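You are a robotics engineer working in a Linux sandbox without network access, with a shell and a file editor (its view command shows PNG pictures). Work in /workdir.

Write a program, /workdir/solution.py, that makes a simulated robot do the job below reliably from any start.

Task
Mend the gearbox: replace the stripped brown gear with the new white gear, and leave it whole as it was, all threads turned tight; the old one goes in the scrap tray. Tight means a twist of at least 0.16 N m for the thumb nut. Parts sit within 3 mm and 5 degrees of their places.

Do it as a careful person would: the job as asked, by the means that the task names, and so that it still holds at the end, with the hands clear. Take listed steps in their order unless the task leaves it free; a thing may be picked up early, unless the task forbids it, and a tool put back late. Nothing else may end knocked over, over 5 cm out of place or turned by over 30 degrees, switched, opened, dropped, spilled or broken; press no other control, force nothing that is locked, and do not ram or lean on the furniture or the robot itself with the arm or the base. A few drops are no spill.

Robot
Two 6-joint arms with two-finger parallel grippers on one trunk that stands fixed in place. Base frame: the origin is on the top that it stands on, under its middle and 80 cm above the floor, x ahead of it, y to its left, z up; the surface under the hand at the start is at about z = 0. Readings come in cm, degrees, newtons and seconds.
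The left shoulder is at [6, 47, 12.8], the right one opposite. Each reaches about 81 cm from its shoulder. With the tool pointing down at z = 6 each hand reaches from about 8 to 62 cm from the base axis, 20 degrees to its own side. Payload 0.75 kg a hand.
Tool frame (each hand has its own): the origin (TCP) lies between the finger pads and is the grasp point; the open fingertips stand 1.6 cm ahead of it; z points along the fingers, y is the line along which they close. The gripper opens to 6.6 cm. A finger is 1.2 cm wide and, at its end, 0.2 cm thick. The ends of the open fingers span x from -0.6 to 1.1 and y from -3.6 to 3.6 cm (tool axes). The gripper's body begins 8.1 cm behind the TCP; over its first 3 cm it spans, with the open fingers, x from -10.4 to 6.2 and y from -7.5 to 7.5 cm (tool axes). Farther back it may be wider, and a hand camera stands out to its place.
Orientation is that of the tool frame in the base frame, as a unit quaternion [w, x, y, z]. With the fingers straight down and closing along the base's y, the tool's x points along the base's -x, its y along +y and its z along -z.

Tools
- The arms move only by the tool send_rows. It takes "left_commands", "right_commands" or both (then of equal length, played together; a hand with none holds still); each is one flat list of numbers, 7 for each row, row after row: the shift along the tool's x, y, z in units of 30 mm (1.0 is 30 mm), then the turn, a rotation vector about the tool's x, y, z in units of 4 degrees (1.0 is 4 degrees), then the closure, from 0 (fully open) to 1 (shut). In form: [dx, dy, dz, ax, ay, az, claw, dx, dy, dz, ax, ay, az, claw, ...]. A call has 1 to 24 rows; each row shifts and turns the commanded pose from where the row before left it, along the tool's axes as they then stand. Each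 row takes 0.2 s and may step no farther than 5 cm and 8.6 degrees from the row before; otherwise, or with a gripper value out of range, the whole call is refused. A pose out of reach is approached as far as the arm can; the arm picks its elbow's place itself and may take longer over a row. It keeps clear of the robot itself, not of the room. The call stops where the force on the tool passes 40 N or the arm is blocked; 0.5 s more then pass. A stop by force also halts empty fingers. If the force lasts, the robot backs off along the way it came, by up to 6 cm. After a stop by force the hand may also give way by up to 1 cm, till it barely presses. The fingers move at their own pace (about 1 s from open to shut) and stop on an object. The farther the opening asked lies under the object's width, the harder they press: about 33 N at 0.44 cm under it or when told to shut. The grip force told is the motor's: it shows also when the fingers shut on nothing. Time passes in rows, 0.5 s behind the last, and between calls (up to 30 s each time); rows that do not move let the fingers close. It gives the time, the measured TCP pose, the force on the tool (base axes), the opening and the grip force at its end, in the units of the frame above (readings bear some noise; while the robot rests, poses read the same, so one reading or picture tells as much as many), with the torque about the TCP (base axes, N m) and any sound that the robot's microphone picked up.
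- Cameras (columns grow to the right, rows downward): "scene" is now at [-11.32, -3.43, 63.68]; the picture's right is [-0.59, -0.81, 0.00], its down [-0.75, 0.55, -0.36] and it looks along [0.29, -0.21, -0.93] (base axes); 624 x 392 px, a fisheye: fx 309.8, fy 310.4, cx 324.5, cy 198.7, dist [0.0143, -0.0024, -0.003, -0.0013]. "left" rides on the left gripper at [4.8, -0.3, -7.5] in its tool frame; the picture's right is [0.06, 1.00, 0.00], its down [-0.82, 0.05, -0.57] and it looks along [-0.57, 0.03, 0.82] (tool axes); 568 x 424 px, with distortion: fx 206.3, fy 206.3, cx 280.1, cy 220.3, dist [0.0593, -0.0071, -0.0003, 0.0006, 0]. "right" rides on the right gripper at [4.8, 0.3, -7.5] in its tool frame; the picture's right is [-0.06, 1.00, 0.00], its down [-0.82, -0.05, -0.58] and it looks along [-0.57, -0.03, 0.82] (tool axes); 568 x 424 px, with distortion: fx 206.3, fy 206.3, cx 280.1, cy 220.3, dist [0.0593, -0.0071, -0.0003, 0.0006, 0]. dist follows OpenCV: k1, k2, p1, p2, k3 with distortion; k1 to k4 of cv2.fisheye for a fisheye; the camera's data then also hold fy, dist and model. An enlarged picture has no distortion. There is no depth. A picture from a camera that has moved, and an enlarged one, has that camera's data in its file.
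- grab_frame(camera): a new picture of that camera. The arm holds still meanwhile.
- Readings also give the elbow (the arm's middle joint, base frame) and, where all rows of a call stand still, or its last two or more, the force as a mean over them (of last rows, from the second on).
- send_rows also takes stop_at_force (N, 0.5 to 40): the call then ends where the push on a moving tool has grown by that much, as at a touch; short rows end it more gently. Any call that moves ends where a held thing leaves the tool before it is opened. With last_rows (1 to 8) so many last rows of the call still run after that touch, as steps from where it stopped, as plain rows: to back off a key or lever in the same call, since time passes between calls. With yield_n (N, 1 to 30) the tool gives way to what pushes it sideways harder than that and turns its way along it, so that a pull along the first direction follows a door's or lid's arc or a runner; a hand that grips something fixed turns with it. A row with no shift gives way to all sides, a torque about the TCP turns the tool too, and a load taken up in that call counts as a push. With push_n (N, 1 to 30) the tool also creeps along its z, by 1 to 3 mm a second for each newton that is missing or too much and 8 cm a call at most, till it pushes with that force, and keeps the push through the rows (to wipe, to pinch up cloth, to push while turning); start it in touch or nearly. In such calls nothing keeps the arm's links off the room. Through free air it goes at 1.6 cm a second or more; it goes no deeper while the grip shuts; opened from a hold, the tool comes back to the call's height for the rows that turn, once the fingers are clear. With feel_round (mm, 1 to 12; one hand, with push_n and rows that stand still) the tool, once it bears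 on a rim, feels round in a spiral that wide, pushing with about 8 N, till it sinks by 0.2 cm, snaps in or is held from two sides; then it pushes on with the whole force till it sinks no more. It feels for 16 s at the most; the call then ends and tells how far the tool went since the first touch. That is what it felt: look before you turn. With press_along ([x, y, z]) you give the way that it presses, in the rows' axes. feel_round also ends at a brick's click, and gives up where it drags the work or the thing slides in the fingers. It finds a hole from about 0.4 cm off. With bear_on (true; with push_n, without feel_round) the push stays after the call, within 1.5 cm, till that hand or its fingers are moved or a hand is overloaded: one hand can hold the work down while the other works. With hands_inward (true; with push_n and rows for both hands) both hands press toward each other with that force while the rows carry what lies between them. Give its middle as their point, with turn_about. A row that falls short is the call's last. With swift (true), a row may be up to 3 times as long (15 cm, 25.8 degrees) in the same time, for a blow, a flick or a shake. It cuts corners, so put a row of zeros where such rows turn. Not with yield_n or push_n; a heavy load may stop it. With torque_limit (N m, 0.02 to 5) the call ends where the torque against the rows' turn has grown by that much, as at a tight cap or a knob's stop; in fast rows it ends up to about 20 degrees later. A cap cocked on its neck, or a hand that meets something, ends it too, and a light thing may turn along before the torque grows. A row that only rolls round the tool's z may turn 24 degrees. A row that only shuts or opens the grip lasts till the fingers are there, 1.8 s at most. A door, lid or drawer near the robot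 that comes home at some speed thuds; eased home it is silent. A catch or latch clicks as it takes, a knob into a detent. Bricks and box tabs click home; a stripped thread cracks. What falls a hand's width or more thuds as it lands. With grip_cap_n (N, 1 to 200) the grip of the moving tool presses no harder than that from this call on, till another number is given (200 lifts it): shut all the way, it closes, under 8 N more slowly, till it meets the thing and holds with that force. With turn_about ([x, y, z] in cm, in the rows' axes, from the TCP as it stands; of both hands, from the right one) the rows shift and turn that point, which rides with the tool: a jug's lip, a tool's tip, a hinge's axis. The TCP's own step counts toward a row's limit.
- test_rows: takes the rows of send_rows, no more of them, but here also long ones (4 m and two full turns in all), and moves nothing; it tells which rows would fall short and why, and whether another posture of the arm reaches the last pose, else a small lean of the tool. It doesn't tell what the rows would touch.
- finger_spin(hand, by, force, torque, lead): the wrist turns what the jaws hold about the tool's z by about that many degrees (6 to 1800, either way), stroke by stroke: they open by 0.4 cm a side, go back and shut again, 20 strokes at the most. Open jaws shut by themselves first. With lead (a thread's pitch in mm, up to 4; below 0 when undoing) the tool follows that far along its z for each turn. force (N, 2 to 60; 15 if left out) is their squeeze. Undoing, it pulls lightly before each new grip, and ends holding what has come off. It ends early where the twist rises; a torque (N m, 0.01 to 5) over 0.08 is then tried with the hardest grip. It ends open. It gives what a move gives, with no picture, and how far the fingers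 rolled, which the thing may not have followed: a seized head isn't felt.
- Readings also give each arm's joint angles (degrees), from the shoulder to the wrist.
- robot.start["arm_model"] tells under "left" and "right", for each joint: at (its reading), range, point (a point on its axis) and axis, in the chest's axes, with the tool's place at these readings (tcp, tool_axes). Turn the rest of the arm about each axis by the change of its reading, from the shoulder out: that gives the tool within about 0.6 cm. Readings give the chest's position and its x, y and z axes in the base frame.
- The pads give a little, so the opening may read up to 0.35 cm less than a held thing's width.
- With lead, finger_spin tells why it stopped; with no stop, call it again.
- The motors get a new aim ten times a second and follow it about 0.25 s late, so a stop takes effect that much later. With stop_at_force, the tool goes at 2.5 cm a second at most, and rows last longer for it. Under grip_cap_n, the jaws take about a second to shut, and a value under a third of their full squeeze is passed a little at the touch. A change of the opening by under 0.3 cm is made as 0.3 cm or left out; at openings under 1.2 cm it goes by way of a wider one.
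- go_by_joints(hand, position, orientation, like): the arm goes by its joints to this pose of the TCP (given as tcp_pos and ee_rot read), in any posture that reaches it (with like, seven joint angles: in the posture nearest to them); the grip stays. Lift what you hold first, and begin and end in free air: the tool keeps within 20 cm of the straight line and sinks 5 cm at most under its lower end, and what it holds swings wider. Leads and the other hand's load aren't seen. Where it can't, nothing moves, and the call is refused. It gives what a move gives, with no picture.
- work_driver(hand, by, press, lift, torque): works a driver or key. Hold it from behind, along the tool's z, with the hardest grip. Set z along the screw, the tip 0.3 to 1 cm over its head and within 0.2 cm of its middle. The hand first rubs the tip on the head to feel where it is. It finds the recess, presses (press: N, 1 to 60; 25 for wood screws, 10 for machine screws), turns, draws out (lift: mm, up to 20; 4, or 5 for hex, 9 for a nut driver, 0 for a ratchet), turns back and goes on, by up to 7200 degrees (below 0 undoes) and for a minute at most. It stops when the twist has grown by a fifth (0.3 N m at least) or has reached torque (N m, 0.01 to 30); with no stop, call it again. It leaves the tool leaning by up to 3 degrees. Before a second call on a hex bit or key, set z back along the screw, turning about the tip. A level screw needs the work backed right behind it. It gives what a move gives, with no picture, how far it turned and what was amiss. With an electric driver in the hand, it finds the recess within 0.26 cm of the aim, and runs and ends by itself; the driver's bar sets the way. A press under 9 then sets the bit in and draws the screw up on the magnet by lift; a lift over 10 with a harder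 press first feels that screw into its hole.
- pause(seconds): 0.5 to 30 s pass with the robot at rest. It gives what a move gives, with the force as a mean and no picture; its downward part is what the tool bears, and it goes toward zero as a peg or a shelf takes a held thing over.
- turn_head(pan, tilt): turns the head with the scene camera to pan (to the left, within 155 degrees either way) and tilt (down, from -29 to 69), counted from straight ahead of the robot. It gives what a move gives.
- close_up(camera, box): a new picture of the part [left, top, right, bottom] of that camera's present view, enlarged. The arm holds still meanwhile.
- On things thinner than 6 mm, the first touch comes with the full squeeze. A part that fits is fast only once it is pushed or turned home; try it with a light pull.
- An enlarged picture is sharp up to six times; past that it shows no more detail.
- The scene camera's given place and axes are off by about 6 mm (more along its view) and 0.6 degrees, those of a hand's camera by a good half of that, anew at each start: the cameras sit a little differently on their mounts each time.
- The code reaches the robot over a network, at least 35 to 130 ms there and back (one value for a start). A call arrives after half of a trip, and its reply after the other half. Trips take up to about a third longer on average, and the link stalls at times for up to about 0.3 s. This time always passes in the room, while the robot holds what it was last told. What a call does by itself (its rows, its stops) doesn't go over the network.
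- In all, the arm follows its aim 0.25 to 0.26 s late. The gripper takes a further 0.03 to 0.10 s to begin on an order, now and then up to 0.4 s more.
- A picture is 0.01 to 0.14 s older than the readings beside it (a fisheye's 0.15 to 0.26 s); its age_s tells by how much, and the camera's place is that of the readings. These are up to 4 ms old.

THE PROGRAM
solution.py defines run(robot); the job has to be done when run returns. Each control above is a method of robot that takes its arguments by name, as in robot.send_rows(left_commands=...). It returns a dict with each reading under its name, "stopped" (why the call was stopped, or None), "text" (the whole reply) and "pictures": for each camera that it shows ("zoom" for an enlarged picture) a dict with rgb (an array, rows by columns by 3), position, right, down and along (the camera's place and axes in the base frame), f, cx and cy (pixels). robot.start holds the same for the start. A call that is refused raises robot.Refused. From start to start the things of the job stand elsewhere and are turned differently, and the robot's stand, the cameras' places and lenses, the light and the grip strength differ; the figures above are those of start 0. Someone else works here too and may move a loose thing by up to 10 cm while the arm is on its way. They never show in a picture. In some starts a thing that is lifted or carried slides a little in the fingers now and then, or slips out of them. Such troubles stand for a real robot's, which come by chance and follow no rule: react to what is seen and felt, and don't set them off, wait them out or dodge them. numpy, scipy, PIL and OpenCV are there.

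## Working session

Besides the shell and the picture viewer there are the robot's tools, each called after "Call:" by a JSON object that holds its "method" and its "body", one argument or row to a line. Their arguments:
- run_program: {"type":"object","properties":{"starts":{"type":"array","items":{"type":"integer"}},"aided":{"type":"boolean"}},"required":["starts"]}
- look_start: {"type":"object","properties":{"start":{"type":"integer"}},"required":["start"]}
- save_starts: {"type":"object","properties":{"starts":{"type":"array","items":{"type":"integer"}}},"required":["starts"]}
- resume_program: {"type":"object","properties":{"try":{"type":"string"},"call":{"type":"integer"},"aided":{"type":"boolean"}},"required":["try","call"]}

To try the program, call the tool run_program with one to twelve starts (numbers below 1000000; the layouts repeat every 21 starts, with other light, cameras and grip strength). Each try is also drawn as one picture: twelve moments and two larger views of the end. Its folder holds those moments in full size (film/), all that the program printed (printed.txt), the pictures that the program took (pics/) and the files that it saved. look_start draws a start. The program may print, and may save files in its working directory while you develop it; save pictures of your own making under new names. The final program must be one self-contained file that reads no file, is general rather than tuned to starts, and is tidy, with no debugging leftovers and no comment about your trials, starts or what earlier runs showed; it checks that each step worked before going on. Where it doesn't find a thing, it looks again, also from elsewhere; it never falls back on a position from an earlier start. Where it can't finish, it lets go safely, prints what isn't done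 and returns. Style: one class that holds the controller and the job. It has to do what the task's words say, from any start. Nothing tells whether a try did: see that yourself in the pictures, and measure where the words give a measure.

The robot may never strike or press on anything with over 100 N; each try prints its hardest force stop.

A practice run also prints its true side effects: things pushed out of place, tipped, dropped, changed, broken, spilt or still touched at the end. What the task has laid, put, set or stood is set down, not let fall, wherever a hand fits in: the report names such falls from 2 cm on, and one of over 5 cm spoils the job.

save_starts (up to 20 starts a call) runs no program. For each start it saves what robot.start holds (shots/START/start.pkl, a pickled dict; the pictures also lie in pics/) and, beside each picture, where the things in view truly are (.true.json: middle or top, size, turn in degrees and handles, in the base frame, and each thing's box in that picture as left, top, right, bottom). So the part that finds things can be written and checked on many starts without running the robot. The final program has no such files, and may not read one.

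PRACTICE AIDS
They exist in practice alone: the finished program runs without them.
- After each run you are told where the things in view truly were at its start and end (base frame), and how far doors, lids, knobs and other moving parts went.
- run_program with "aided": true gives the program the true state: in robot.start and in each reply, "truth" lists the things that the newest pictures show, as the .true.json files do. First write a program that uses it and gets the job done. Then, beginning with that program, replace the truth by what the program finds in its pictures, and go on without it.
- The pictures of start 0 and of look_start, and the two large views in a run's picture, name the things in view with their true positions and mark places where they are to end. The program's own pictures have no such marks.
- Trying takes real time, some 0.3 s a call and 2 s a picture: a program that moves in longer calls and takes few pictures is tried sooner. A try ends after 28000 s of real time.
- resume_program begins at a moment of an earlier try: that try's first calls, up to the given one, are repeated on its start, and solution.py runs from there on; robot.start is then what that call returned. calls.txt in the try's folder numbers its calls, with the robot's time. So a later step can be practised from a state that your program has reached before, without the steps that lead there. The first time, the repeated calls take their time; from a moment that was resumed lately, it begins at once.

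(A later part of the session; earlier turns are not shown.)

```bash
cd /workdir; ls; wc -l src/*.py; cat mk.sh; cat src/a_geometry.py
```

```text
__pycache__
dev
list.py
mk.sh
pics
runs
shots
solution.py
src
src_v1
start0
  295 src/a_geometry.py
  230 src/b_arm.py
  297 src/c_sight.py
  318 src/d_job.py
 1140 total
#!/bin/sh
cd /workdir; cat src/a_geometry.py src/b_arm.py src/c_sight.py src/d_job.py dev/dbg2.py dev/$1.py > solution.py; python3 -m py_compile solution.py
"""Mends the gearbox: takes off the thumb nuts and the bearing bar, moves the brown gear
to the scrap tray, fits the white gear, and puts the bar and the nuts back, tight.

Lengths are in cm, angles in radians. Each thing has a frame at the middle of its
underside; the gearbox's x runs from the pinion to the wheel.
"""
import cv2
import numpy as np
from scipy.spatial.transform import Rotation

inv = np.linalg.inv
DEG = np.pi / 180


# ---------------------------------------------------------------- poses

def frame(rotation=None, position=(0, 0, 0)):
    pose = np.eye(4)
    if rotation is not None:
        pose[:3, :3] = rotation
    pose[:3, 3] = position
    return pose


def motion(step):
    """Pose of a motion given as shift and rotation vector."""
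    return frame(cv2.Rodrigues(np.array(step[3:], float))[0], step[:3])


def step_of(pose):
    return np.r_[pose[:3, 3], Rotation.from_matrix(pose[:3, :3]).as_rotvec()]


def upright(x=0.0, y=0.0, z=0.0, yaw=0.0):
    return motion([x, y, z, 0, 0, yaw])


def pointing_down(x, y, z, yaw):
    return upright(x, y, z, yaw) @ np.diag([-1.0, 1, -1, 1])


def yaw_of(pose):
    return np.arctan2(-pose[0, 1], pose[1, 1])


def wrap(angle, period=2 * np.pi):
    return (angle + period / 2) % period - period / 2


def carry(pose, points):
    return np.asarray(points) @ pose[:3, :3].T + pose[:3, 3]


# ---------------------------------------------------------------- shapes

def rim(a, b, r, step):
    """Points and outward normals round a rounded rectangle with half sides a and b."""
    points, normals = [], []
    for i, corner in enumerate(np.array([(1, 1), (-1, 1), (-1, -1), (1, -1)]) * [a - r, b - r]):
        n = int(np.ceil(2.4 * r / step))
        angle = (i + (np.arange(n) + 0.5) / max(n, 1)) * np.pi / 2
        out = np.column_stack([np.cos(angle), np.sin(angle)])
        side = np.round([-np.sin(i * np.pi / 2), np.cos(i * np.pi / 2)])
        length = 2 * ((b if i % 2 else a) - r)
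        n = int(length / step)
        run = np.outer(np.arange(n) + 0.5, [-side[1], side[0]]) * length / max(n, 1)
        points += [corner + r * out, corner + r * side + run]
        normals += [out, np.tile(side, (n, 1))]
    return np.vstack(points), np.vstack(normals)


def circle(r, step=0.1):
    return rim(r, r, r, step)


def cogs(points, normals):
    """Points and outward normals of one tooth, repeated 24 times round the axis."""
    turns = [upright(yaw=k * 15 * DEG)[:2, :2] for k in range(24)]
    return tuple(np.vstack([np.array(part) @ turn.T for turn in turns]) for part in (points, normals))


def edge(outline, z, sign, facing=0, x=0.0):
    """Edge samples: point, tangent, sign of the outward step in brightness (0 for either),
    and the side that shows (1 toward the eye, -1 away from it, 0 both)."""
    points, normals = outline
    one = np.ones(len(points))
    return np.column_stack([points + [x, 0], z * one, -normals[:, 1], normals[:, 0], 0 * one, sign * one, facing * one])


def silhouette(outline, bottom, top):
    """The edges of a dark prism on a bright ground."""
    return np.vstack([edge(outline, top, 1, -1), edge(outline, bottom, 1, 1)])


def drum(r, bottom, top, x=0.0):
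    """A solid: middle's x, half sides, corner radius, bottom and top."""
    return x, r, r, r, bottom, top


def finger_edges(opening):
    rows = []
    for s in (1, -1):
        near, far = np.array([[0.96, s * opening / 2, 1.6], [-0.06, s * opening / 2, 1.6]])
        for start, run, way, spots in (
                (near + [0, s * 0.085, 0], np.array([0.25, s * 0.272, -1]), -s, np.linspace(0.15, 0.9, 9)),
                (far, near - far, -s, np.linspace(0.15, 0.85, 8)),
                (far, np.array([-0.166, 0, -1]), s, np.linspace(0.15, 2.5, 16))):
            rows += [[*(start + t * run), *(way * run), 1, 0] for t in spots]
    return np.array(rows)


def hides(solids, points, eye):
    """Which points are hidden from the eye by the solids."""
    hidden = np.zeros(len(points), bool)
    ray = eye - points
    for x, a, b, r, bottom, top in solids:
        near, far = (np.clip((z - points[:, 2]) / ray[:, 2], 0, 1) for z in (bottom, top))
        t = near[:, None] + (far - near)[:, None] * np.linspace(0, 1, 9)
        q = np.abs(points[:, None, :2] + t[..., None] * ray[:, None, :2] - [x, 0]) - [a - r, b - r]
        distance = np.linalg.norm(np.maximum(q, 0), axis=2) + np.minimum(q.max(2), 0) - r
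        hidden |= (distance.min(1) < 0.1) & (far > 5e-3)
    return hidden


def fingers_hide(points, eye, opening):
    hidden = np.zeros(len(points), bool)
    for back in np.linspace(-0.2, 7, 25):
        t = (1.6 - back - eye[2]) / (points[:, 2] - eye[2])
        x, y, _ = (eye + (points - eye) * t[:, None]).T
        out = abs(y) - opening / 2
        hidden |= ((t > 0) & (t < 1) & (out > -0.2) & (out < 0.5 + 0.45 * back)
                   & (x > -0.3 - 0.2 * back) & (x < 1.2 + 0.25 * back))
    return hidden


STUDS = (-8.82, 8.82)
AXLES = (-5.44, -1.61, 3.83)
STUD_TOP, AXLE_TOP, TEETH_TOP = 6.9, 5.5, 3.33
THREAD, PITCH = 0.6, 0.1
TEETH = cogs([[2.3, 0.14], [2.5, 0.098], [2.3, -0.14], [2.5, -0.098], [2.142, 0.282]],
             [[0, 1], [0.39, 0.92], [0, -1], [0.39, -0.92], [0.991, 0.131]])
KNURL = cogs([[1.161, 0.074], [1.161, -0.074]], [[0.882, 0.47], [0.882, -0.47]])
BORE = edge(circle(0.325), 2.4, 1)
GEAR_FACE = np.vstack([edge(TEETH, 1.0, -1), BORE])
BAR_SIDES = edge(rim(9.5, 1.11, 0, 0.4), 0.8, 0, -1)
BAR_FACE = np.vstack([BAR_SIDES[abs(BAR_SIDES[:, 4]) < 0.5], *(edge(circle(0.333), 0.8, 1, -1, x) for x in AXLES)])
STUD_HOLES = np.vstack([edge(circle(0.35), 0.8, 1, -1, x) for x in STUDS])
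AXLE_ENDS = np.vstack([edge(circle(0.3), 5.4, -1, 0, x) for x in AXLES])

# edges: what a picture shows of it; solids: what it hides; scale: plan cells per cm to
# search it in; period: the turn after which it looks the same; span: half length and
# radius of its footprint; seat: its x and z on the gearbox; pins: the height of the pins
# it goes over; hold: the TCP's height over its underside when gripped; aside: the
# hand's steps along the gearbox from which it sees the seat.
NUT = dict(edges=np.vstack([silhouette(KNURL, 0.38, 1.4), edge(circle(0.332), 1.4, 1)]),
           solids=[drum(1.0, 0, 1.4)], scale=8, period=15 * DEG, span=(0, 1.2), tint="dark",
           pins=STUD_TOP, hold=1.95, aside=(-2.5,))
GEAR = dict(solids=[drum(2.6, 0, 1), drum(1.1, 1, 2.4)], scale=10, period=15 * DEG, span=(0, 2.6),
            seat=(AXLES[1], 2.3), pins=AXLE_TOP, hold=2.9, aside=(6, -3.5))
THINGS = {
    "gearbox": dict(edges=np.vstack([edge(rim(10.5, 4, 0.82, 0.3), 1.97, 1, -1), edge(rim(10.45, 3.95, 0.8, 0.3), 0, 1, 1)]),
                    solids=[drum(1.6, 2.3, 3.3, AXLES[0]), drum(3.2, 2.3, 3.3, AXLES[2]),
                            *(drum(0.8, 2, 4.9, x) for x in STUDS)],
                    scale=2.5, period=np.pi, span=(6.8, 4.6), tint="dark"),
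    "tray": dict(edges=silhouette(rim(6, 4.5, 0.8, 0.3), 0, 2.6), solids=[], scale=2.5, period=np.pi, span=(2.2, 5.3), tint="red"),
    "bar": dict(edges=np.vstack([BAR_FACE, STUD_HOLES]),
                solids=[(0, 10, 1.1, 0, 0, 0.8)], scale=6, period=2 * np.pi, span=(9.2, 1.3), tint="any",
                seat=(0, 4.9), pins=STUD_TOP, hold=1.78, aside=(6,)),
    "first nut": dict(NUT, seat=(STUDS[0], 5.7)),
    "second nut": dict(NUT, seat=(STUDS[1], 5.7)),
    "brown gear": dict(GEAR, edges=np.vstack([silhouette(TEETH, 0, 1), BORE]), tint="dark"),
    "white gear": dict(GEAR, edges=GEAR_FACE, tint="light"),
}
NUTS = ("first nut", "second nut")


# ---------------------------------------------------------------- pictures

def camera_pose(pic):
    axes = np.column_stack([pic["right"], pic["down"], pic["along"]])
    return frame(Rotation.from_matrix(axes).as_matrix(), pic["position"])


def project(pic, points):
    """Pixels of points given in the camera's frame."""
    xy = points[..., :2] / np.maximum(points[..., 2:], 1e-3)
    k = pic.get("dist")
    if pic.get("model") == "fisheye":
        r = np.linalg.norm(points[..., :2], axis=-1, keepdims=True) + 1e-9
        angle = np.arctan2(r, points[..., 2:])
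        xy = points[..., :2] / r * angle * np.polyval([*k[::-1], 1], angle ** 2)
    elif k is not None:
        x, y = np.moveaxis(xy, -1, 0)
        r2 = np.minimum(x * x + y * y, 6)
        gain = np.polyval([k[4], k[1], k[0], 1], r2)
        xy = np.stack([x * gain + 2 * k[2] * x * y + k[3] * (r2 + 2 * x * x),
                       y * gain + 2 * k[3] * x * y + k[2] * (r2 + 2 * y * y)], -1)
    return xy * [pic["f"], pic.get("fy", pic["f"])] + [pic["cx"], pic["cy"]]


def sample(image, pixels):
    return cv2.remap(image, pixels.astype(np.float32), None, cv2.INTER_LINEAR, borderMode=cv2.BORDER_REPLICATE)


def inside(pic, pixels, margin=7):
    size = np.array(pic["rgb"].shape[1::-1])
    return ((pixels > margin) & (pixels < size - margin)).all(-1)


def colours(pic, blur):
    return cv2.GaussianBlur(pic["rgb"].astype(np.float32) / 255 + 0.02, (0, 0), blur)


def grid(window, scale):
    """The x and y of a plan's cells; window is least x, least y, most x, most y."""
    return np.stack(np.meshgrid(*(np.arange(window[i], window[i + 2] + 1e-6, 1 / scale) for i in (0, 1))), -1)


def plan(pic, view, cells, z):
    """The picture's colours at the cells on the level z of a frame, and which cells it shows."""
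    pixels = project(pic, carry(view, np.dstack([cells, np.full(cells.shape[:2], z)])))
    zoom = pic["f"] / np.linalg.norm(view[:3, 3]) * (cells[0, 1, 0] - cells[0, 0, 0])
    return sample(colours(pic, 0.6 * max(zoom, 1)), pixels), inside(pic, pixels)


def search(shots, edges, window, turns, scale):
    """How well the edges fit with their middle at each cell of the window, and at which
    turn best. shots are pictures, each with its view of the window's frame."""
    edges = edges[edges[:, 6] != 0]
    margin = int(np.hypot(edges[:, 0], edges[:, 1]).max() * scale) + 1
    cells = grid(np.add(window, np.array([-1, -1, 1, 1]) * margin / scale), scale)
    slopes = {}
    for z in set(edges[:, 2]):
        slopes[z] = np.zeros(cells.shape, np.float32)
        for pic, view in shots:
            colour, shown = plan(pic, view, cells, z)
            slope = np.dstack(np.gradient(np.log(colour.mean(2)))[::-1])
            slopes[z][shown] = (slope / (np.linalg.norm(slope, axis=2, keepdims=True) + 0.05))[shown]
    cells = cells[margin:-margin, margin:-margin]
    best, best_turn = np.full((2, *cells.shape[:2]), -1.0)
    for turn in turns:
        spin, score = upright(yaw=turn)[:2, :2], 0
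        for z, slope in slopes.items():
            level = edges[edges[:, 2] == z]
            column, row = (np.round(level[:, :2] @ spin.T * scale).astype(int) + margin).T
            kernel = np.zeros((2 * margin + 1, 2 * margin + 1, 2), np.float32)
            np.add.at(kernel, (row, column), level[:, [4, 3]] * [1, -1] * level[:, 6:7] @ spin.T / len(edges))
            score = score + cv2.matchTemplate(slope, kernel, cv2.TM_CCORR)
        best_turn[score > best] = turn
        best = np.maximum(best, score)
    return cells, best, best_turn


def nearest_edges(grey, pixels, normals, signs, reach):
    """Offsets along the normals to the clearest steps in brightness, and which are clear."""
    offsets = np.arange(-reach - 1.5, reach + 1.51, 0.5)
    profile = sample(grey, pixels[:, None] + offsets[:, None] * normals[:, None])
    rise = profile[:, 2:] - profile[:, :-2]
    rise = np.where(signs[:, None] == 0, abs(rise), rise * signs[:, None])
    before, here, after = rise[:, :-2], rise[:, 1:-1], rise[:, 2:]
    offsets = offsets[2:-2]
    clear = here / np.sqrt(profile[:, 2:-2]) * ((here >= before) & (here >= after))
    best = np.arange(len(pixels)), (np.sqrt(clear.clip(0)) * np.exp(-0.5 * (offsets / reach) ** 2)).argmax(1)
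    fraction = (before - after)[best] / np.minimum((before - 2 * here + after)[best], -1e-9)
    return offsets[best[1]] + 0.25 * fraction.clip(-1, 1), clear[best] > 0.015


def fit_edges(pic, view, step, edges_seen, spread, reaches):
    """Moves a thing's view till its edges lie on the picture's. spread is the covariance
    of the motion expected. Gives the motion, its information, and the share of edges met
    (of those along x or of those along y, whichever is less)."""
    grey = colours(pic, 0.8 if "dist" in pic else 1.1).mean(2)
    prior = inv(spread)
    for reach in reaches:
        moved = view @ motion(step)
        edges = edges_seen(moved)
        if len(edges) < 12:
            return step, None, 0.0
        pixels = project(pic, carry(moved, edges[:, :3]))
        along = project(pic, carry(moved, edges[:, :3] + 0.01 * edges[:, 3:6])) - pixels
        normals = along[:, ::-1] * [-1, 1] / (np.linalg.norm(along, axis=1, keepdims=True) + 1e-12)
        offsets, clear = nearest_edges(grey, pixels, normals, edges[:, 6], reach)
        goal = (pixels * normals).sum(1) + offsets

        def misses(step):
            return (project(pic, carry(view @ motion(step), edges[:, :3])) * normals).sum(1) - goal

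        slope = np.column_stack([(misses(step + d) - misses(step)) / 1e-4 for d in 1e-4 * np.eye(6)])
        for scale in np.geomspace(reach / 2, reach / 4, 5):
            miss = misses(step)
            weight = clear / (1 + (miss / scale) ** 2) ** 2 / (1.2 * reach / reaches[-1]) ** 2
            information = slope.T @ (slope * weight[:, None])
            step = step - np.linalg.solve(information + prior, slope.T @ (weight * miss) + prior @ step)
    met, ways = clear & (abs(misses(step)) < 0.5 * reach), edges[:, 3:5] ** 2
    return step, information, (met @ ways / (ways.sum(0) + 0.1)).min()
```

```bash
cd /workdir; cat src/b_arm.py
```

```text
# ---------------------------------------------------------------- the robot

SIDE = {"left": 1, "right": -1}
JOINTS = [0, 1, 3, 4, 5, 6]
FRICTION = np.array([0.28, 0.33, 0.4, 0.09, 0.09, 0.2]) * DEG
ROLL = 164 * DEG
REACH = 54
PAD = 0.35
OPEN = 3.8
CLEAR = 8.8
BENCH = (-10, -42, 38, 42)
TWIST = 0.36


def gripping(pose, height, yaw=0.0):
    """The tool's pose with the middle of its pads on the pose's z axis."""
    return pose @ pointing_down(0, 0, height, yaw) @ upright(-PAD)


class Mender:
    """The controller and the job. One Kalman filter holds the errors of the joint readings
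    and of the cameras' mounts, and the poses of the things. A step that fails raises
    RuntimeError; the job then clears the hands, looks again and repeats it."""

    def __init__(self, robot):
        self.robot = robot
        self.now = dict(robot.start)
        self.model = robot.start["arm_model"]
        self.chest = robot.start["chest position"]
        self.offset = {hand: np.zeros(6) for hand in SIDE}
        self.lag = {hand: np.zeros(6) for hand in SIDE}
        self.claw = {hand: 0.0 for hand in SIDE}
        self.calibrated, self.parked, self.found = set(), set(), set()
        self.pose = {name: np.eye(4) for name in THINGS}
        self.place = dict.fromkeys(THINGS, "gearbox") | dict.fromkeys(("gearbox", "tray", "white gear"), "table")
        self.rise = dict.fromkeys(THINGS, 0.0)
        self.mesh = 0.0
        self.clearance = None
        unknowns = [*SIDE, *(hand + " camera" for hand in SIDE), *THINGS]
        self.slot = {name: slice(6 * i, 6 * i + 6) for i, name in enumerate(unknowns)}
        self.spread = 1e-8 * np.eye(6 * len(unknowns))
        for hand in SIDE:
            self.pose[hand + " camera"] = inv(self.read_pose(hand)) @ camera_pose(robot.start["pictures"][hand])
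            self.doubt(hand, np.array([1.5, 1.2, 1.2]) * DEG, [2.2, 2.2, 3])
            self.doubt(hand + " camera", [0.25, 0.25, 0.45], 0.25)

    # ------------------------------------------------------------ arms

    def call(self, name, **arguments):
        reply = getattr(self.robot, name)(**arguments)
        self.now.update(reply)
        return reply

    def read_pose(self, hand):
        rotation = Rotation.from_quat(np.roll(self.now[hand + "_ee_rot"], -1))
        return frame(rotation.as_matrix(), self.now[hand + "_tcp_pos"])

    def forward(self, hand, joints):
        """The tool's pose at these joint angles, and its Jacobian."""
        model = self.model[hand]
        pose = frame(position=self.chest)
        axes, pivots = [], []
        for j, angle in zip(JOINTS, joints):
            axis, point = np.array(model["axis"][j]), np.array(model["point"][j])
            axes.append(pose[:3, :3] @ axis)
            pivots.append(carry(pose, point))
            turn = cv2.Rodrigues(axis / np.linalg.norm(axis) * (angle - model["at"][j] * DEG))[0]
            pose = pose @ frame(turn, point - turn @ point)
        left, _, right = np.linalg.svd(np.transpose(model["tool_axes"]))
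        pose = pose @ frame(left @ right, model["tcp"])
        return pose, np.vstack([np.cross(axes, pose[:3, 3] - pivots).T, np.transpose(axes)])

    def inverse(self, hand, pose, joints):
        """Joint angles near the given ones that bring the tool to the pose."""
        for _ in range(40):
            reached, jacobian = self.forward(hand, joints)
            miss = (reached[:3, :3] @ step_of(inv(reached) @ pose).reshape(2, 3).T).T.ravel()
            step = np.linalg.solve(jacobian, miss)
            joints = joints + step / max(1, 4 * abs(step).max())
            if abs(step).max() < 1e-5:
                return joints
        raise RuntimeError(f"the {hand} arm doesn't reach {pose[:3, 3].round(1)}")

    def joints(self, hand):
        """True joint angles, as far as the filter knows."""
        read = np.array(self.now[hand + "_joint angles"])[JOINTS] * DEG
        return self.inverse(hand, self.read_pose(hand), read) + self.offset[hand]

    def tool(self, hand):
        return self.forward(hand, self.joints(hand))[0]

    def bearing(self, hand, pose):
        """Level distance and direction from the shoulder to a pose."""
        x, y = pose[:2, 3] - self.model[hand]["point"][0][:2]
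        return np.hypot(x, y), np.arctan2(y, x)

    def roll(self, hand):
        """The wrist's roll, counterclockwise from above."""
        return SIDE[hand] * self.now[hand + "_joint angles"][6] * DEG

    def roll_at(self, hand, pose):
        return wrap(yaw_of(pose) - self.bearing(hand, pose)[1])

    def send(self, hand, rows, **options):
        """Plays rows; tells whether they ran to their end."""
        before = self.joints(hand)
        reply = self.call("send_rows", **{hand + "_commands": np.ravel(rows).tolist()}, **options)
        moved = min(abs(self.joints(hand) - before)[:5].max(), 30 * DEG)
        self.spread[self.slot[hand], self.slot[hand]] += np.eye(6) * ((0.03 * DEG) ** 2 + 0.002 * DEG * moved)
        self.parked.discard(hand)
        if reply["stopped"]:
            self.lag[hand] = np.zeros(6)
        name = self.held(hand)
        if name and self.now[hand + "_grip_width"] < 1:
            self.lose(name)
            raise RuntimeError(f"the {name} slipped out of the fingers")
        return not reply["stopped"]

    def follow(self, hand, path, **options):
        """Takes the arm through these true joint angles, leading each joint by its friction."""
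        start = self.joints(hand)
        last, lag = start, self.lag[hand]
        aim = self.forward(hand, start - self.offset[hand] + lag)[0]
        rows = []
        for joints in path:
            reach = self.bearing(hand, self.forward(hand, joints)[0])[0]
            band = FRICTION * [1, max(1, reach / 18 - 0.8), 1, 1, 1, 1]
            lag = band * np.clip((joints - last) / (0.05 * DEG), -1, 1)
            pose = self.forward(hand, joints - self.offset[hand] + lag)[0]
            rows.append([*(step_of(inv(aim) @ pose) / np.repeat([3, 4 * DEG], 3)), self.claw[hand]])
            aim, last = pose, joints
        if not all(self.send(hand, rows[i:i + 24], **options) for i in range(0, len(rows), 24)):
            return False
        end = self.joints(hand)
        sliding = (end - start) * np.sign(lag) > 0.1 * DEG
        self.lag[hand] = np.where(sliding, lag, np.clip(lag + last - end, -band, band))
        return True

    def move(self, hand, *goals, pace=2.5, **options):
        """Goes in straight lines through the goals, pace cm a row, the wrist within its range."""
        path = [self.joints(hand)]
        for goal in goals:
            start = self.forward(hand, path[-1])[0]
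            turn = wrap(yaw_of(goal) - yaw_of(start))
            swing = wrap(self.bearing(hand, goal)[1] - self.bearing(hand, start)[1])
            roll = SIDE[hand] * (path[-1][5] - self.offset[hand][5]) + turn - swing
            turn += wrap(roll) - roll
            lean = step_of(inv(upright(yaw=turn) @ start) @ goal)[3:]
            shift = goal[:3, 3] - start[:3, 3]
            n = int(max(np.linalg.norm(shift), (abs(turn) + np.linalg.norm(lean)) / (2.6 * DEG)) / pace) + 1
            for t in np.arange(1, n + 1) / n:
                pose = upright(yaw=t * turn) @ start @ motion([0, 0, 0, *(t * lean)])
                pose[:3, 3] = start[:3, 3] + t * shift
                path.append(self.inverse(hand, pose, path[-1]))
        return self.follow(hand, path[1:], **options)

    def go(self, hand, *goals, pace=2.5):
        if not self.move(hand, *goals, pace=pace):
            raise RuntimeError(f"the {hand} arm was stopped on its way")

    def settle(self, hand, goal, within=0.05, tries=8):
        """Corrects the tool onto the goal; the wrist, which sticks least, does the last bit."""
        for _ in range(tries):
            joints = self.joints(hand)
            pose, jacobian = self.forward(hand, joints)
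            miss = goal[:3, 3] - pose[:3, 3]
            level = abs(miss[2]) < 0.12 and np.linalg.norm(step_of(inv(pose) @ goal)[3:]) < 0.7 * DEG
            turn = wrap(yaw_of(goal) - yaw_of(pose))
            if level and np.hypot(*miss[:2]) < within and abs(turn) < within / 10:
                return
            if level and np.hypot(*miss[:2]) < 0.18:
                step = np.r_[0, 0, 0, np.linalg.solve(jacobian[[0, 1, 5], 3:], [*miss[:2], turn])]
                self.follow(hand, [joints + 0.4 * step, joints + 0.8 * step])
            else:
                self.go(hand, goal, pace=0.8)

    def ease(self, hand, goal, pace=0.2):
        """Goes up or down to the goal till something resists; gives the height still to go."""
        for _ in range(3):
            before = self.tool(hand)[2, 3]
            through = self.move(hand, goal, pace=pace, stop_at_force=7)
            height = self.tool(hand)[2, 3]
            if through or abs(height - before) < 0.15 or abs(height - goal[2, 3]) < 0.15:
                break
        return abs(height - goal[2, 3])

    def grip(self, hand, opening, **options):
        self.claw[hand] = 1 - opening / 6.6
        self.send(hand, [[0] * 6 + [self.claw[hand]]], **options)
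        return self.now[hand + "_grip_width"]

    def travel(self, hand, goal):
        """Rises clear of the work, goes round the mast and comes down on the goal."""
        name = self.held(hand)
        height = CLEAR + (THINGS[name]["hold"] if name else 1.6)
        start = self.tool(hand)
        first, last = (upright(z=max(0, height - pose[2, 3])) @ pose for pose in (start, goal))
        if first[2, 3] - start[2, 3] > 0.5:
            self.go(hand, first, pace=1.5)
        run = (last - first)[:3, 3]
        t = -first[:2, 3] @ run[:2] / (run[:2] @ run[:2] + 1e-6)
        nearest = first[:3, 3] + t * run
        via = []
        if 0.1 < t < 0.9 and np.hypot(*nearest[:2]) < 14:
            angle = np.arctan2(nearest[1], abs(nearest[0]))
            via = [pointing_down(15 * np.cos(angle), 15 * np.sin(angle), nearest[2], 0)]
            roll = (1 - t) * self.roll(hand) + t * self.roll_at(hand, last)
            via[0] = via[0] @ upright(yaw=-roll - self.bearing(hand, via[0])[1])
        self.go(hand, *via, last)
        if last[2, 3] - goal[2, 3] > 0.3:
            self.go(hand, goal, pace=1.5)

    def park(self, hand):
        """Takes a hand out of the other's way and out of the scene camera's view."""
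        if hand not in self.parked:
            rest = pointing_down(23, 35 * SIDE[hand], 20, 0)
            self.travel(hand, rest)
            self.parked.add(hand)

    def withdraw(self, hand):
        """Lifts a hand from wherever it starts over the bench's tall things, and parks it."""
        start = self.tool(hand)
        if start[0, 3] > 30:
            reach, direction = self.bearing(hand, start)
            back = max(0, reach - 42)
            high = upright(-back * np.cos(direction), -back * np.sin(direction), max(0, 32 - start[2, 3])) @ start
            self.go(hand, high, pointing_down(23, 35 * SIDE[hand], 31, 0))
        self.park(hand)
```

```bash
cd /workdir; cat src/c_sight.py
```

```text
    # ------------------------------------------------------------ what is where

    def held(self, hand):
        return next((name for name, place in self.place.items() if place == hand), None)

    def seat(self, name):
        """A part's pose on the gearbox, in the gearbox's frame."""
        x, z = THINGS[name]["seat"]
        return upright(x, 0, z + self.rise[name], self.mesh if "gear" in name else 0)

    def where(self, name):
        place = self.place[name]
        if place == "gearbox":
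            return self.pose["gearbox"] @ self.seat(name)
        return self.tool(place) @ self.pose[name] if place in SIDE else self.pose[name]

    def leave(self, name, place="table"):
        """Notes that a held part now lies under the hand."""
        pose = self.where(name)
        self.pose[name] = upright(*pose[:2, 3], 0.4 if place == "tray" else 0, yaw_of(pose))
        self.place[name] = place
        self.found.add(name)
        self.doubt(name, [0.3, 0.3, 0.03], [0.1, 0.1, 2])

    def lose(self, name):
        """Notes where a part that left the fingers has fallen: down its pins, or onto the bench."""
        x, y, z = (inv(self.pose["gearbox"]) @ self.where(name))[:3, 3]
        if np.hypot(x - THINGS[name]["seat"][0], y) < 0.3 and z < THINGS[name]["pins"] + 0.1:
            self.place[name] = "gearbox"
        else:
            self.leave(name)

    def doubt(self, name, shift, turn, afresh=True):
        """Sets, or adds to, the uncertainty of a pose: cm along and degrees about its axes."""
        slot = self.slot[name]
        if afresh:
            self.spread[slot, :] = self.spread[:, slot] = 0
        self.spread[slot, slot] += np.diag(np.r_[np.ones(3) * shift, np.ones(3) * turn * DEG] ** 2)

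    def view(self, hand, name):
        """Pose of a thing (or of the fingers) in a hand's camera, and how the unknowns move it."""
        tool, jacobian = self.forward(hand, self.joints(hand))
        camera = tool @ self.pose[hand + " camera"]
        thing = tool if name == "fingers" else self.where(name)

        def seen_from_thing(pose):
            turn, place = (inv(thing) @ pose)[:3, :3], (inv(thing) @ pose)[:3, 3]
            return np.block([[turn, np.cross(place, turn.T).T], [0 * turn, turn]])

        slope = np.zeros((6, len(self.spread)))
        slope[:, self.slot[hand + " camera"]] = -seen_from_thing(camera)
        if name != "fingers":
            slope[:, self.slot[name]] = np.eye(6)
            if self.place[name] != hand:
                slope[:, self.slot[hand]] = -seen_from_thing(frame(position=tool[:3, 3])) @ jacobian
        return inv(camera) @ thing, slope

    def learn(self, slope, step, information):
        expected = slope @ self.spread @ slope.T + 1e-10 * np.eye(6)
        gain = self.spread @ slope.T @ inv(expected)
        self.spread -= gain @ (expected - inv(inv(expected) + information)) @ gain.T
        self.spread = (self.spread + self.spread.T) / 2
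        change = gain @ step
        for name, slot in self.slot.items():
            if name in SIDE:
                self.offset[name] += change[slot]
            else:
                self.pose[name] = self.pose[name] @ motion(change[slot])

    def outline(self, name):
        """The edges that a thing shows as it now stands."""
        if name != "gearbox":
            return GEAR_FACE if name == "brown gear" and self.place[name] != "table" else THINGS[name]["edges"]
        if self.place["bar"] != "gearbox":
            return np.vstack([THINGS[name]["edges"], AXLE_ENDS])
        return np.vstack([THINGS[name]["edges"], BAR_FACE + [*self.seat("bar")[:3, 3], 0, 0, 0, 0, 0]])

    def measure(self, hand, pic, name, enough=0.55):
        """Fits a thing's edges in a hand's picture and learns from the fit, if it is good."""
        view, slope = self.view(hand, name)
        expected = slope @ self.spread @ slope.T + 1e-10 * np.eye(6)
        mount, opening = self.pose[hand + " camera"], self.now[hand + "_grip_width"]
        edges = finger_edges(opening) if name == "fingers" else self.outline(name)
        screens = [(inv(self.where(other)) @ self.where(name), THINGS[other]["solids"])
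                   for other in THINGS if name != "fingers" and self.place[other] in (*SIDE, "table", "gearbox")]

        def edges_seen(view):
            eye = inv(view)[:3, 3]
            ray = eye - edges[:, :3]
            points = carry(view, edges[:, :3])
            shown = edges[:, 7] * (ray[:, 0] * edges[:, 4] - ray[:, 1] * edges[:, 3]) * np.sign(eye[2]) >= 0
            shown &= (points[:, 2] > 2) & inside(pic, project(pic, points))
            if screens:
                shown &= ~fingers_hide(carry(mount, points), mount[:3, 3], opening)
            for pose, solids in screens:
                shown &= ~hides(solids, carry(pose, edges[:, :3]), carry(pose, eye))
            return edges[shown]

        seen = edges_seen(view)
        if len(seen) < 12:
            return False
        zoom, sigma = pic["f"] / np.linalg.norm(view[:3, 3]), np.sqrt(expected.diagonal())
        loose, fine = 3 * sigma[:2].max(), 2.0 if "dist" in pic else 3.0
        start, reach = np.zeros(6), min(loose * zoom, 40)
        if name != "fingers" and reach > 2 * fine:
            scale, turns = THINGS[name]["scale"], self.turns(name, 3 * sigma[5])
            cells, score, turn = search([(pic, view)], seen, loose * np.array([-1, -1, 1, 1]), turns, scale)
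            best = np.unravel_index(score.argmax(), score.shape)
            start, reach = np.r_[cells[best], 0, 0, 0, turn[best]], min(reach, 2 * zoom / scale)
        reaches = np.geomspace(max(reach, 2 * fine), fine, 6)
        nudges = [sign * np.diag(1.3 * sigma)[k] for k in (5, 2, 0, 1) for sign in (1, -1)]
        fits = []
        for guess in (start, 0 * start, *(start + nudge for nudge in nudges)):
            step, information, share = fit_edges(pic, view, guess, edges_seen, expected, reaches)
            fits.append((share - 0.01 * step @ np.linalg.solve(expected, step), share, step, information))
            if share > 0.88:
                break
        _, share, step, information = max(fits, key=lambda fit: fit[0])
        self.fitted(pic, view, step, edges_seen, expected, name, share)
        if share < enough:
            return False
        self.learn(slope, step, information)
        return True

    def fitted(self, *_):
        pass

    @staticmethod
    def turns(name, most):
        """The turns at which to try a thing's edges."""
        thing = THINGS[name]
        most = min(most, thing["period"] / 2)
        n = int(most * thing["scale"] * sum(thing["span"]) / 1.2 + 0.5)
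        return np.arange(-n, n + 1) * most / (n + 0.5)

    def picture(self, camera, box=None):
        if box is None:
            return self.call("grab_frame", camera=camera)["pictures"][camera]
        return self.call("close_up", camera=camera, box=[int(v) for v in box])["pictures"]["zoom"]

    def box_round(self, camera, points):
        """The part of a camera's picture that shows these points of its frame."""
        pic = self.robot.start["pictures"][camera]
        pixels = project(pic, points).clip(0, pic["rgb"].shape[1::-1])
        return [*pixels.min(0), *pixels.max(0)]

    def look(self, hand, name):
        """Measures a thing with a hand's camera, the small ones enlarged."""
        length, radius = THINGS[name]["span"]
        if length:
            return self.measure(hand, self.picture(hand), name)
        view, slope = self.view(hand, name)
        radius += 0.8 + 2 * np.sqrt((slope @ self.spread @ slope.T).diagonal()[:2].max())
        ring = edge(circle(radius, 1), 1, 0)[:, :3]
        box = self.box_round(hand, carry(view, ring))
        return min(box[2] - box[0], box[3] - box[1]) > 20 and self.measure(hand, self.picture(hand, box), name)

    def sees(self, hand, name):
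        """Measures a thing that may have shifted since it was last seen; tells whether it could."""
        for shift, turn in ((0.04, 0.3), (0.25, 3), (0.6, 8)):
            if self.place[name] == hand:
                self.doubt(name, shift * np.array([1, 0.3, 1]), turn * np.array([0.5, 2, 0.5]), afresh=False)
            else:
                self.doubt(name, [shift, shift, 0], [0, 0, turn / 2], afresh=False)
            if self.look(hand, name):
                return True
        return False

    def see(self, hand, name):
        if not self.sees(hand, name):
            raise RuntimeError(f"the {name} isn't seen where it should be")

    def shots_from_head(self):
        """Enlarged pictures of the bench's two halves, each with its view of the base frame."""
        for hand in SIDE:
            self.park(hand)
        self.call("turn_head", pan=0, tilt=68.5)
        eye = inv(camera_pose(self.picture("scene")))
        shots = []
        for side in SIDE.values():
            half = grid((BENCH[0], 0, BENCH[2], BENCH[3] + 3), 1).reshape(-1, 2) * [1, side] - [0, 2 * side]
            pic = self.picture("scene", self.box_round("scene", carry(eye, np.pad(half, ((0, 0), (0, 1))))))
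            shots.append((pic, inv(camera_pose(pic))))
        return shots

    def shots_from_hand(self, hand):
        """Pictures all round from a hand held high, taken over its fingers."""
        shots = []
        for yaw in np.array([-135, -45, 45, 135]) * DEG:
            self.travel(hand, pointing_down(18, 16 * SIDE[hand], 20, yaw - 70 * DEG * SIDE[hand]))
            pic = self.picture(hand, (90, 0, 480, 230))
            shots.append((pic, inv(self.tool(hand) @ self.pose[hand + " camera"])))
        self.park(hand)
        return shots

    def survey(self):
        """Finds the loose things and the free room on the bench."""
        shots = self.shots_from_head()
        bare = self.tints(shots)["light"].astype(np.uint8)
        self.clearance = cv2.distanceTransform(np.pad(bare[1:-1, 1:-1], 1), cv2.DIST_L2, 5) / 2
        missing = [name for name in THINGS if self.place[name] == "table" and not self.find(name, shots)]
        for hand in SIDE:
            if missing and not self.held(hand):
                shots = self.shots_from_hand(hand)
                missing = [name for name in missing if not self.find(name, shots)]
        for name in set(missing) - self.found:
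            raise RuntimeError(f"the {name} isn't found")

    @staticmethod
    def tints(shots):
        """Masks of the bench's plan, two cells to the cm."""
        cells = grid(BENCH, 2)
        shade = np.zeros((*cells.shape[:2], 3), np.float32)
        for pic, view in shots:
            colour, shown = plan(pic, view, cells, 1.0)
            shade[shown] = colour[shown] / np.percentile(colour[shown], 65, axis=0)
        return dict(light=shade.min(2) > 0.62, dark=shade.min(2) < 0.62, any=shade.max(2) > 0,
                    red=shade[..., 0] > 1.7 * shade[..., 1:].max(2))

    @staticmethod
    def on_plan(image, points):
        return sample(image.astype(np.float32), 2 * (np.atleast_3d(points.T).T.reshape(-1, points.shape[-2], 2) - BENCH[:2]))

    def find(self, name, shots):
        """Searches the bench for a thing, first near where it last lay; tells whether it is there."""
        thing, known = THINGS[name], self.pose[name]
        cells, score, turn = search(shots, thing["edges"], BENCH, self.turns(name, np.pi), thing["scale"])
        size = int(2 * thing["span"][1]) | 1
        score += 0.4 * (self.on_plan(cv2.blur(self.tints(shots)[thing["tint"]] * 1.0, (size, size)), cells) - 1)
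        if name in self.found:
            score -= 0.004 * np.linalg.norm(cells - known[:2, 3], axis=2).clip(0, 15)
        for other in NUTS:
            if name in NUTS and other != name:
                score[np.linalg.norm(cells - self.where(other)[:2, 3], axis=2) < 1.5] = 0
        best = np.unravel_index(score.argmax(), score.shape)
        print(f"{name} at {cells[best].round(1)}, match {score[best]:.2f}")
        if score[best] < 0.3:
            return False
        self.pose[name] = upright(*cells[best], 0, yaw_of(known) + wrap(turn[best] - yaw_of(known), thing["period"]))
        self.doubt(name, [0.8, 0.8, 0.02], [0.05, 0.05, 3])
        if name == "gearbox" and name not in self.found:
            self.orient(shots)
        self.found.add(name)
        return True

    def orient(self, shots):
        """Turns the gearbox's frame so that the brass pinion and the brown gear lie at -x."""
        cells = grid((-8, -2.6, 8, 2.6), 4)
        lean = 0
        for pic, view in shots:
            colour, shown = plan(pic, view @ self.pose["gearbox"], cells, TEETH_TOP)
            warmth = np.log(colour[..., 0] / colour[..., 2])
            lean += ((warmth - np.median(warmth) - 0.15).clip(0) * cells[..., 0])[shown].sum()
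        if lean > 0:
            self.pose["gearbox"] = self.pose["gearbox"] @ upright(yaw=np.pi)

    def room(self, points, but=None):
        """Distance from points of the bench to the nearest thing."""
        room = self.on_plan(self.clearance, points).reshape(points.shape[:-1]) if but is None else np.inf
        for name, thing in THINGS.items():
            if self.place[name] == "table" and name != but:
                length, radius = thing["span"]
                x, y = np.moveaxis((points - self.pose[name][:2, 3]) @ self.pose[name][:2, :2], -1, 0)
                room = np.minimum(room, np.hypot((abs(x) - length).clip(0), y) - radius)
        return room

    def free_spot(self, span, near, hands):
        """A bare place for a footprint, near a pose and in easy reach of these hands."""
        length, radius = span
        cells = grid((0, -36, 30, 36), 1)
        cost = np.linalg.norm(cells - near[:2, 3], axis=2) + 6 * (14 - np.linalg.norm(cells, axis=2)).clip(0)
        for hand in hands:
            reach = np.linalg.norm(cells - self.model[hand]["point"][0][:2], axis=2)
            cost += (reach - 46).clip(0) + 100 * (reach - REACH).clip(0) + 20 * (22 - reach).clip(0)
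        options = []
        for yaw in np.arange(0, 180 if length else 1, 15) * DEG:
            points = [cells + t * np.array([np.cos(yaw), np.sin(yaw)]) for t in np.linspace(-length, length, 13)]
            gap = np.min([self.room(p) for p in points], axis=0) - radius
            crowding = 200 * (1 - gap).clip(0) + 8 * (2.5 - gap).clip(0) + 8 * (5 - self.room(cells)).clip(0)
            shared = 2 * (8 - np.min([abs(p[..., 1]) for p in points], axis=0)).clip(0) if len(hands) == 1 else 0
            total = cost + crowding + shared
            best = np.unravel_index(total.argmin(), total.shape)
            options.append((total[best], *cells[best], yaw))
        _, x, y, yaw = min(options)
        return upright(x, y, 0, yaw)

    def easiest(self, hand, poses, name=None):
        """Of these tool poses over the bench, the one that best suits the wrist, leaves the
        fingers room, and turns the hand's long side away from the mast."""
        def cost(pose):
            x, y = pose[:2, 3]
            roll = abs(self.roll_at(hand, pose))
            fingers = self.room(carry(pose, [[PAD, 2.8, 0], [PAD, -2.8, 0]])[:, :2], name or "").min()
            mast = max(0, 14 - np.hypot(x, y)) * abs(wrap(yaw_of(pose) - np.arctan2(y, x))) ** 2
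            return roll + 100 * (roll > ROLL) + 2 * max(0, 2.5 - fingers) + mast
        return min(poses, key=cost)
```

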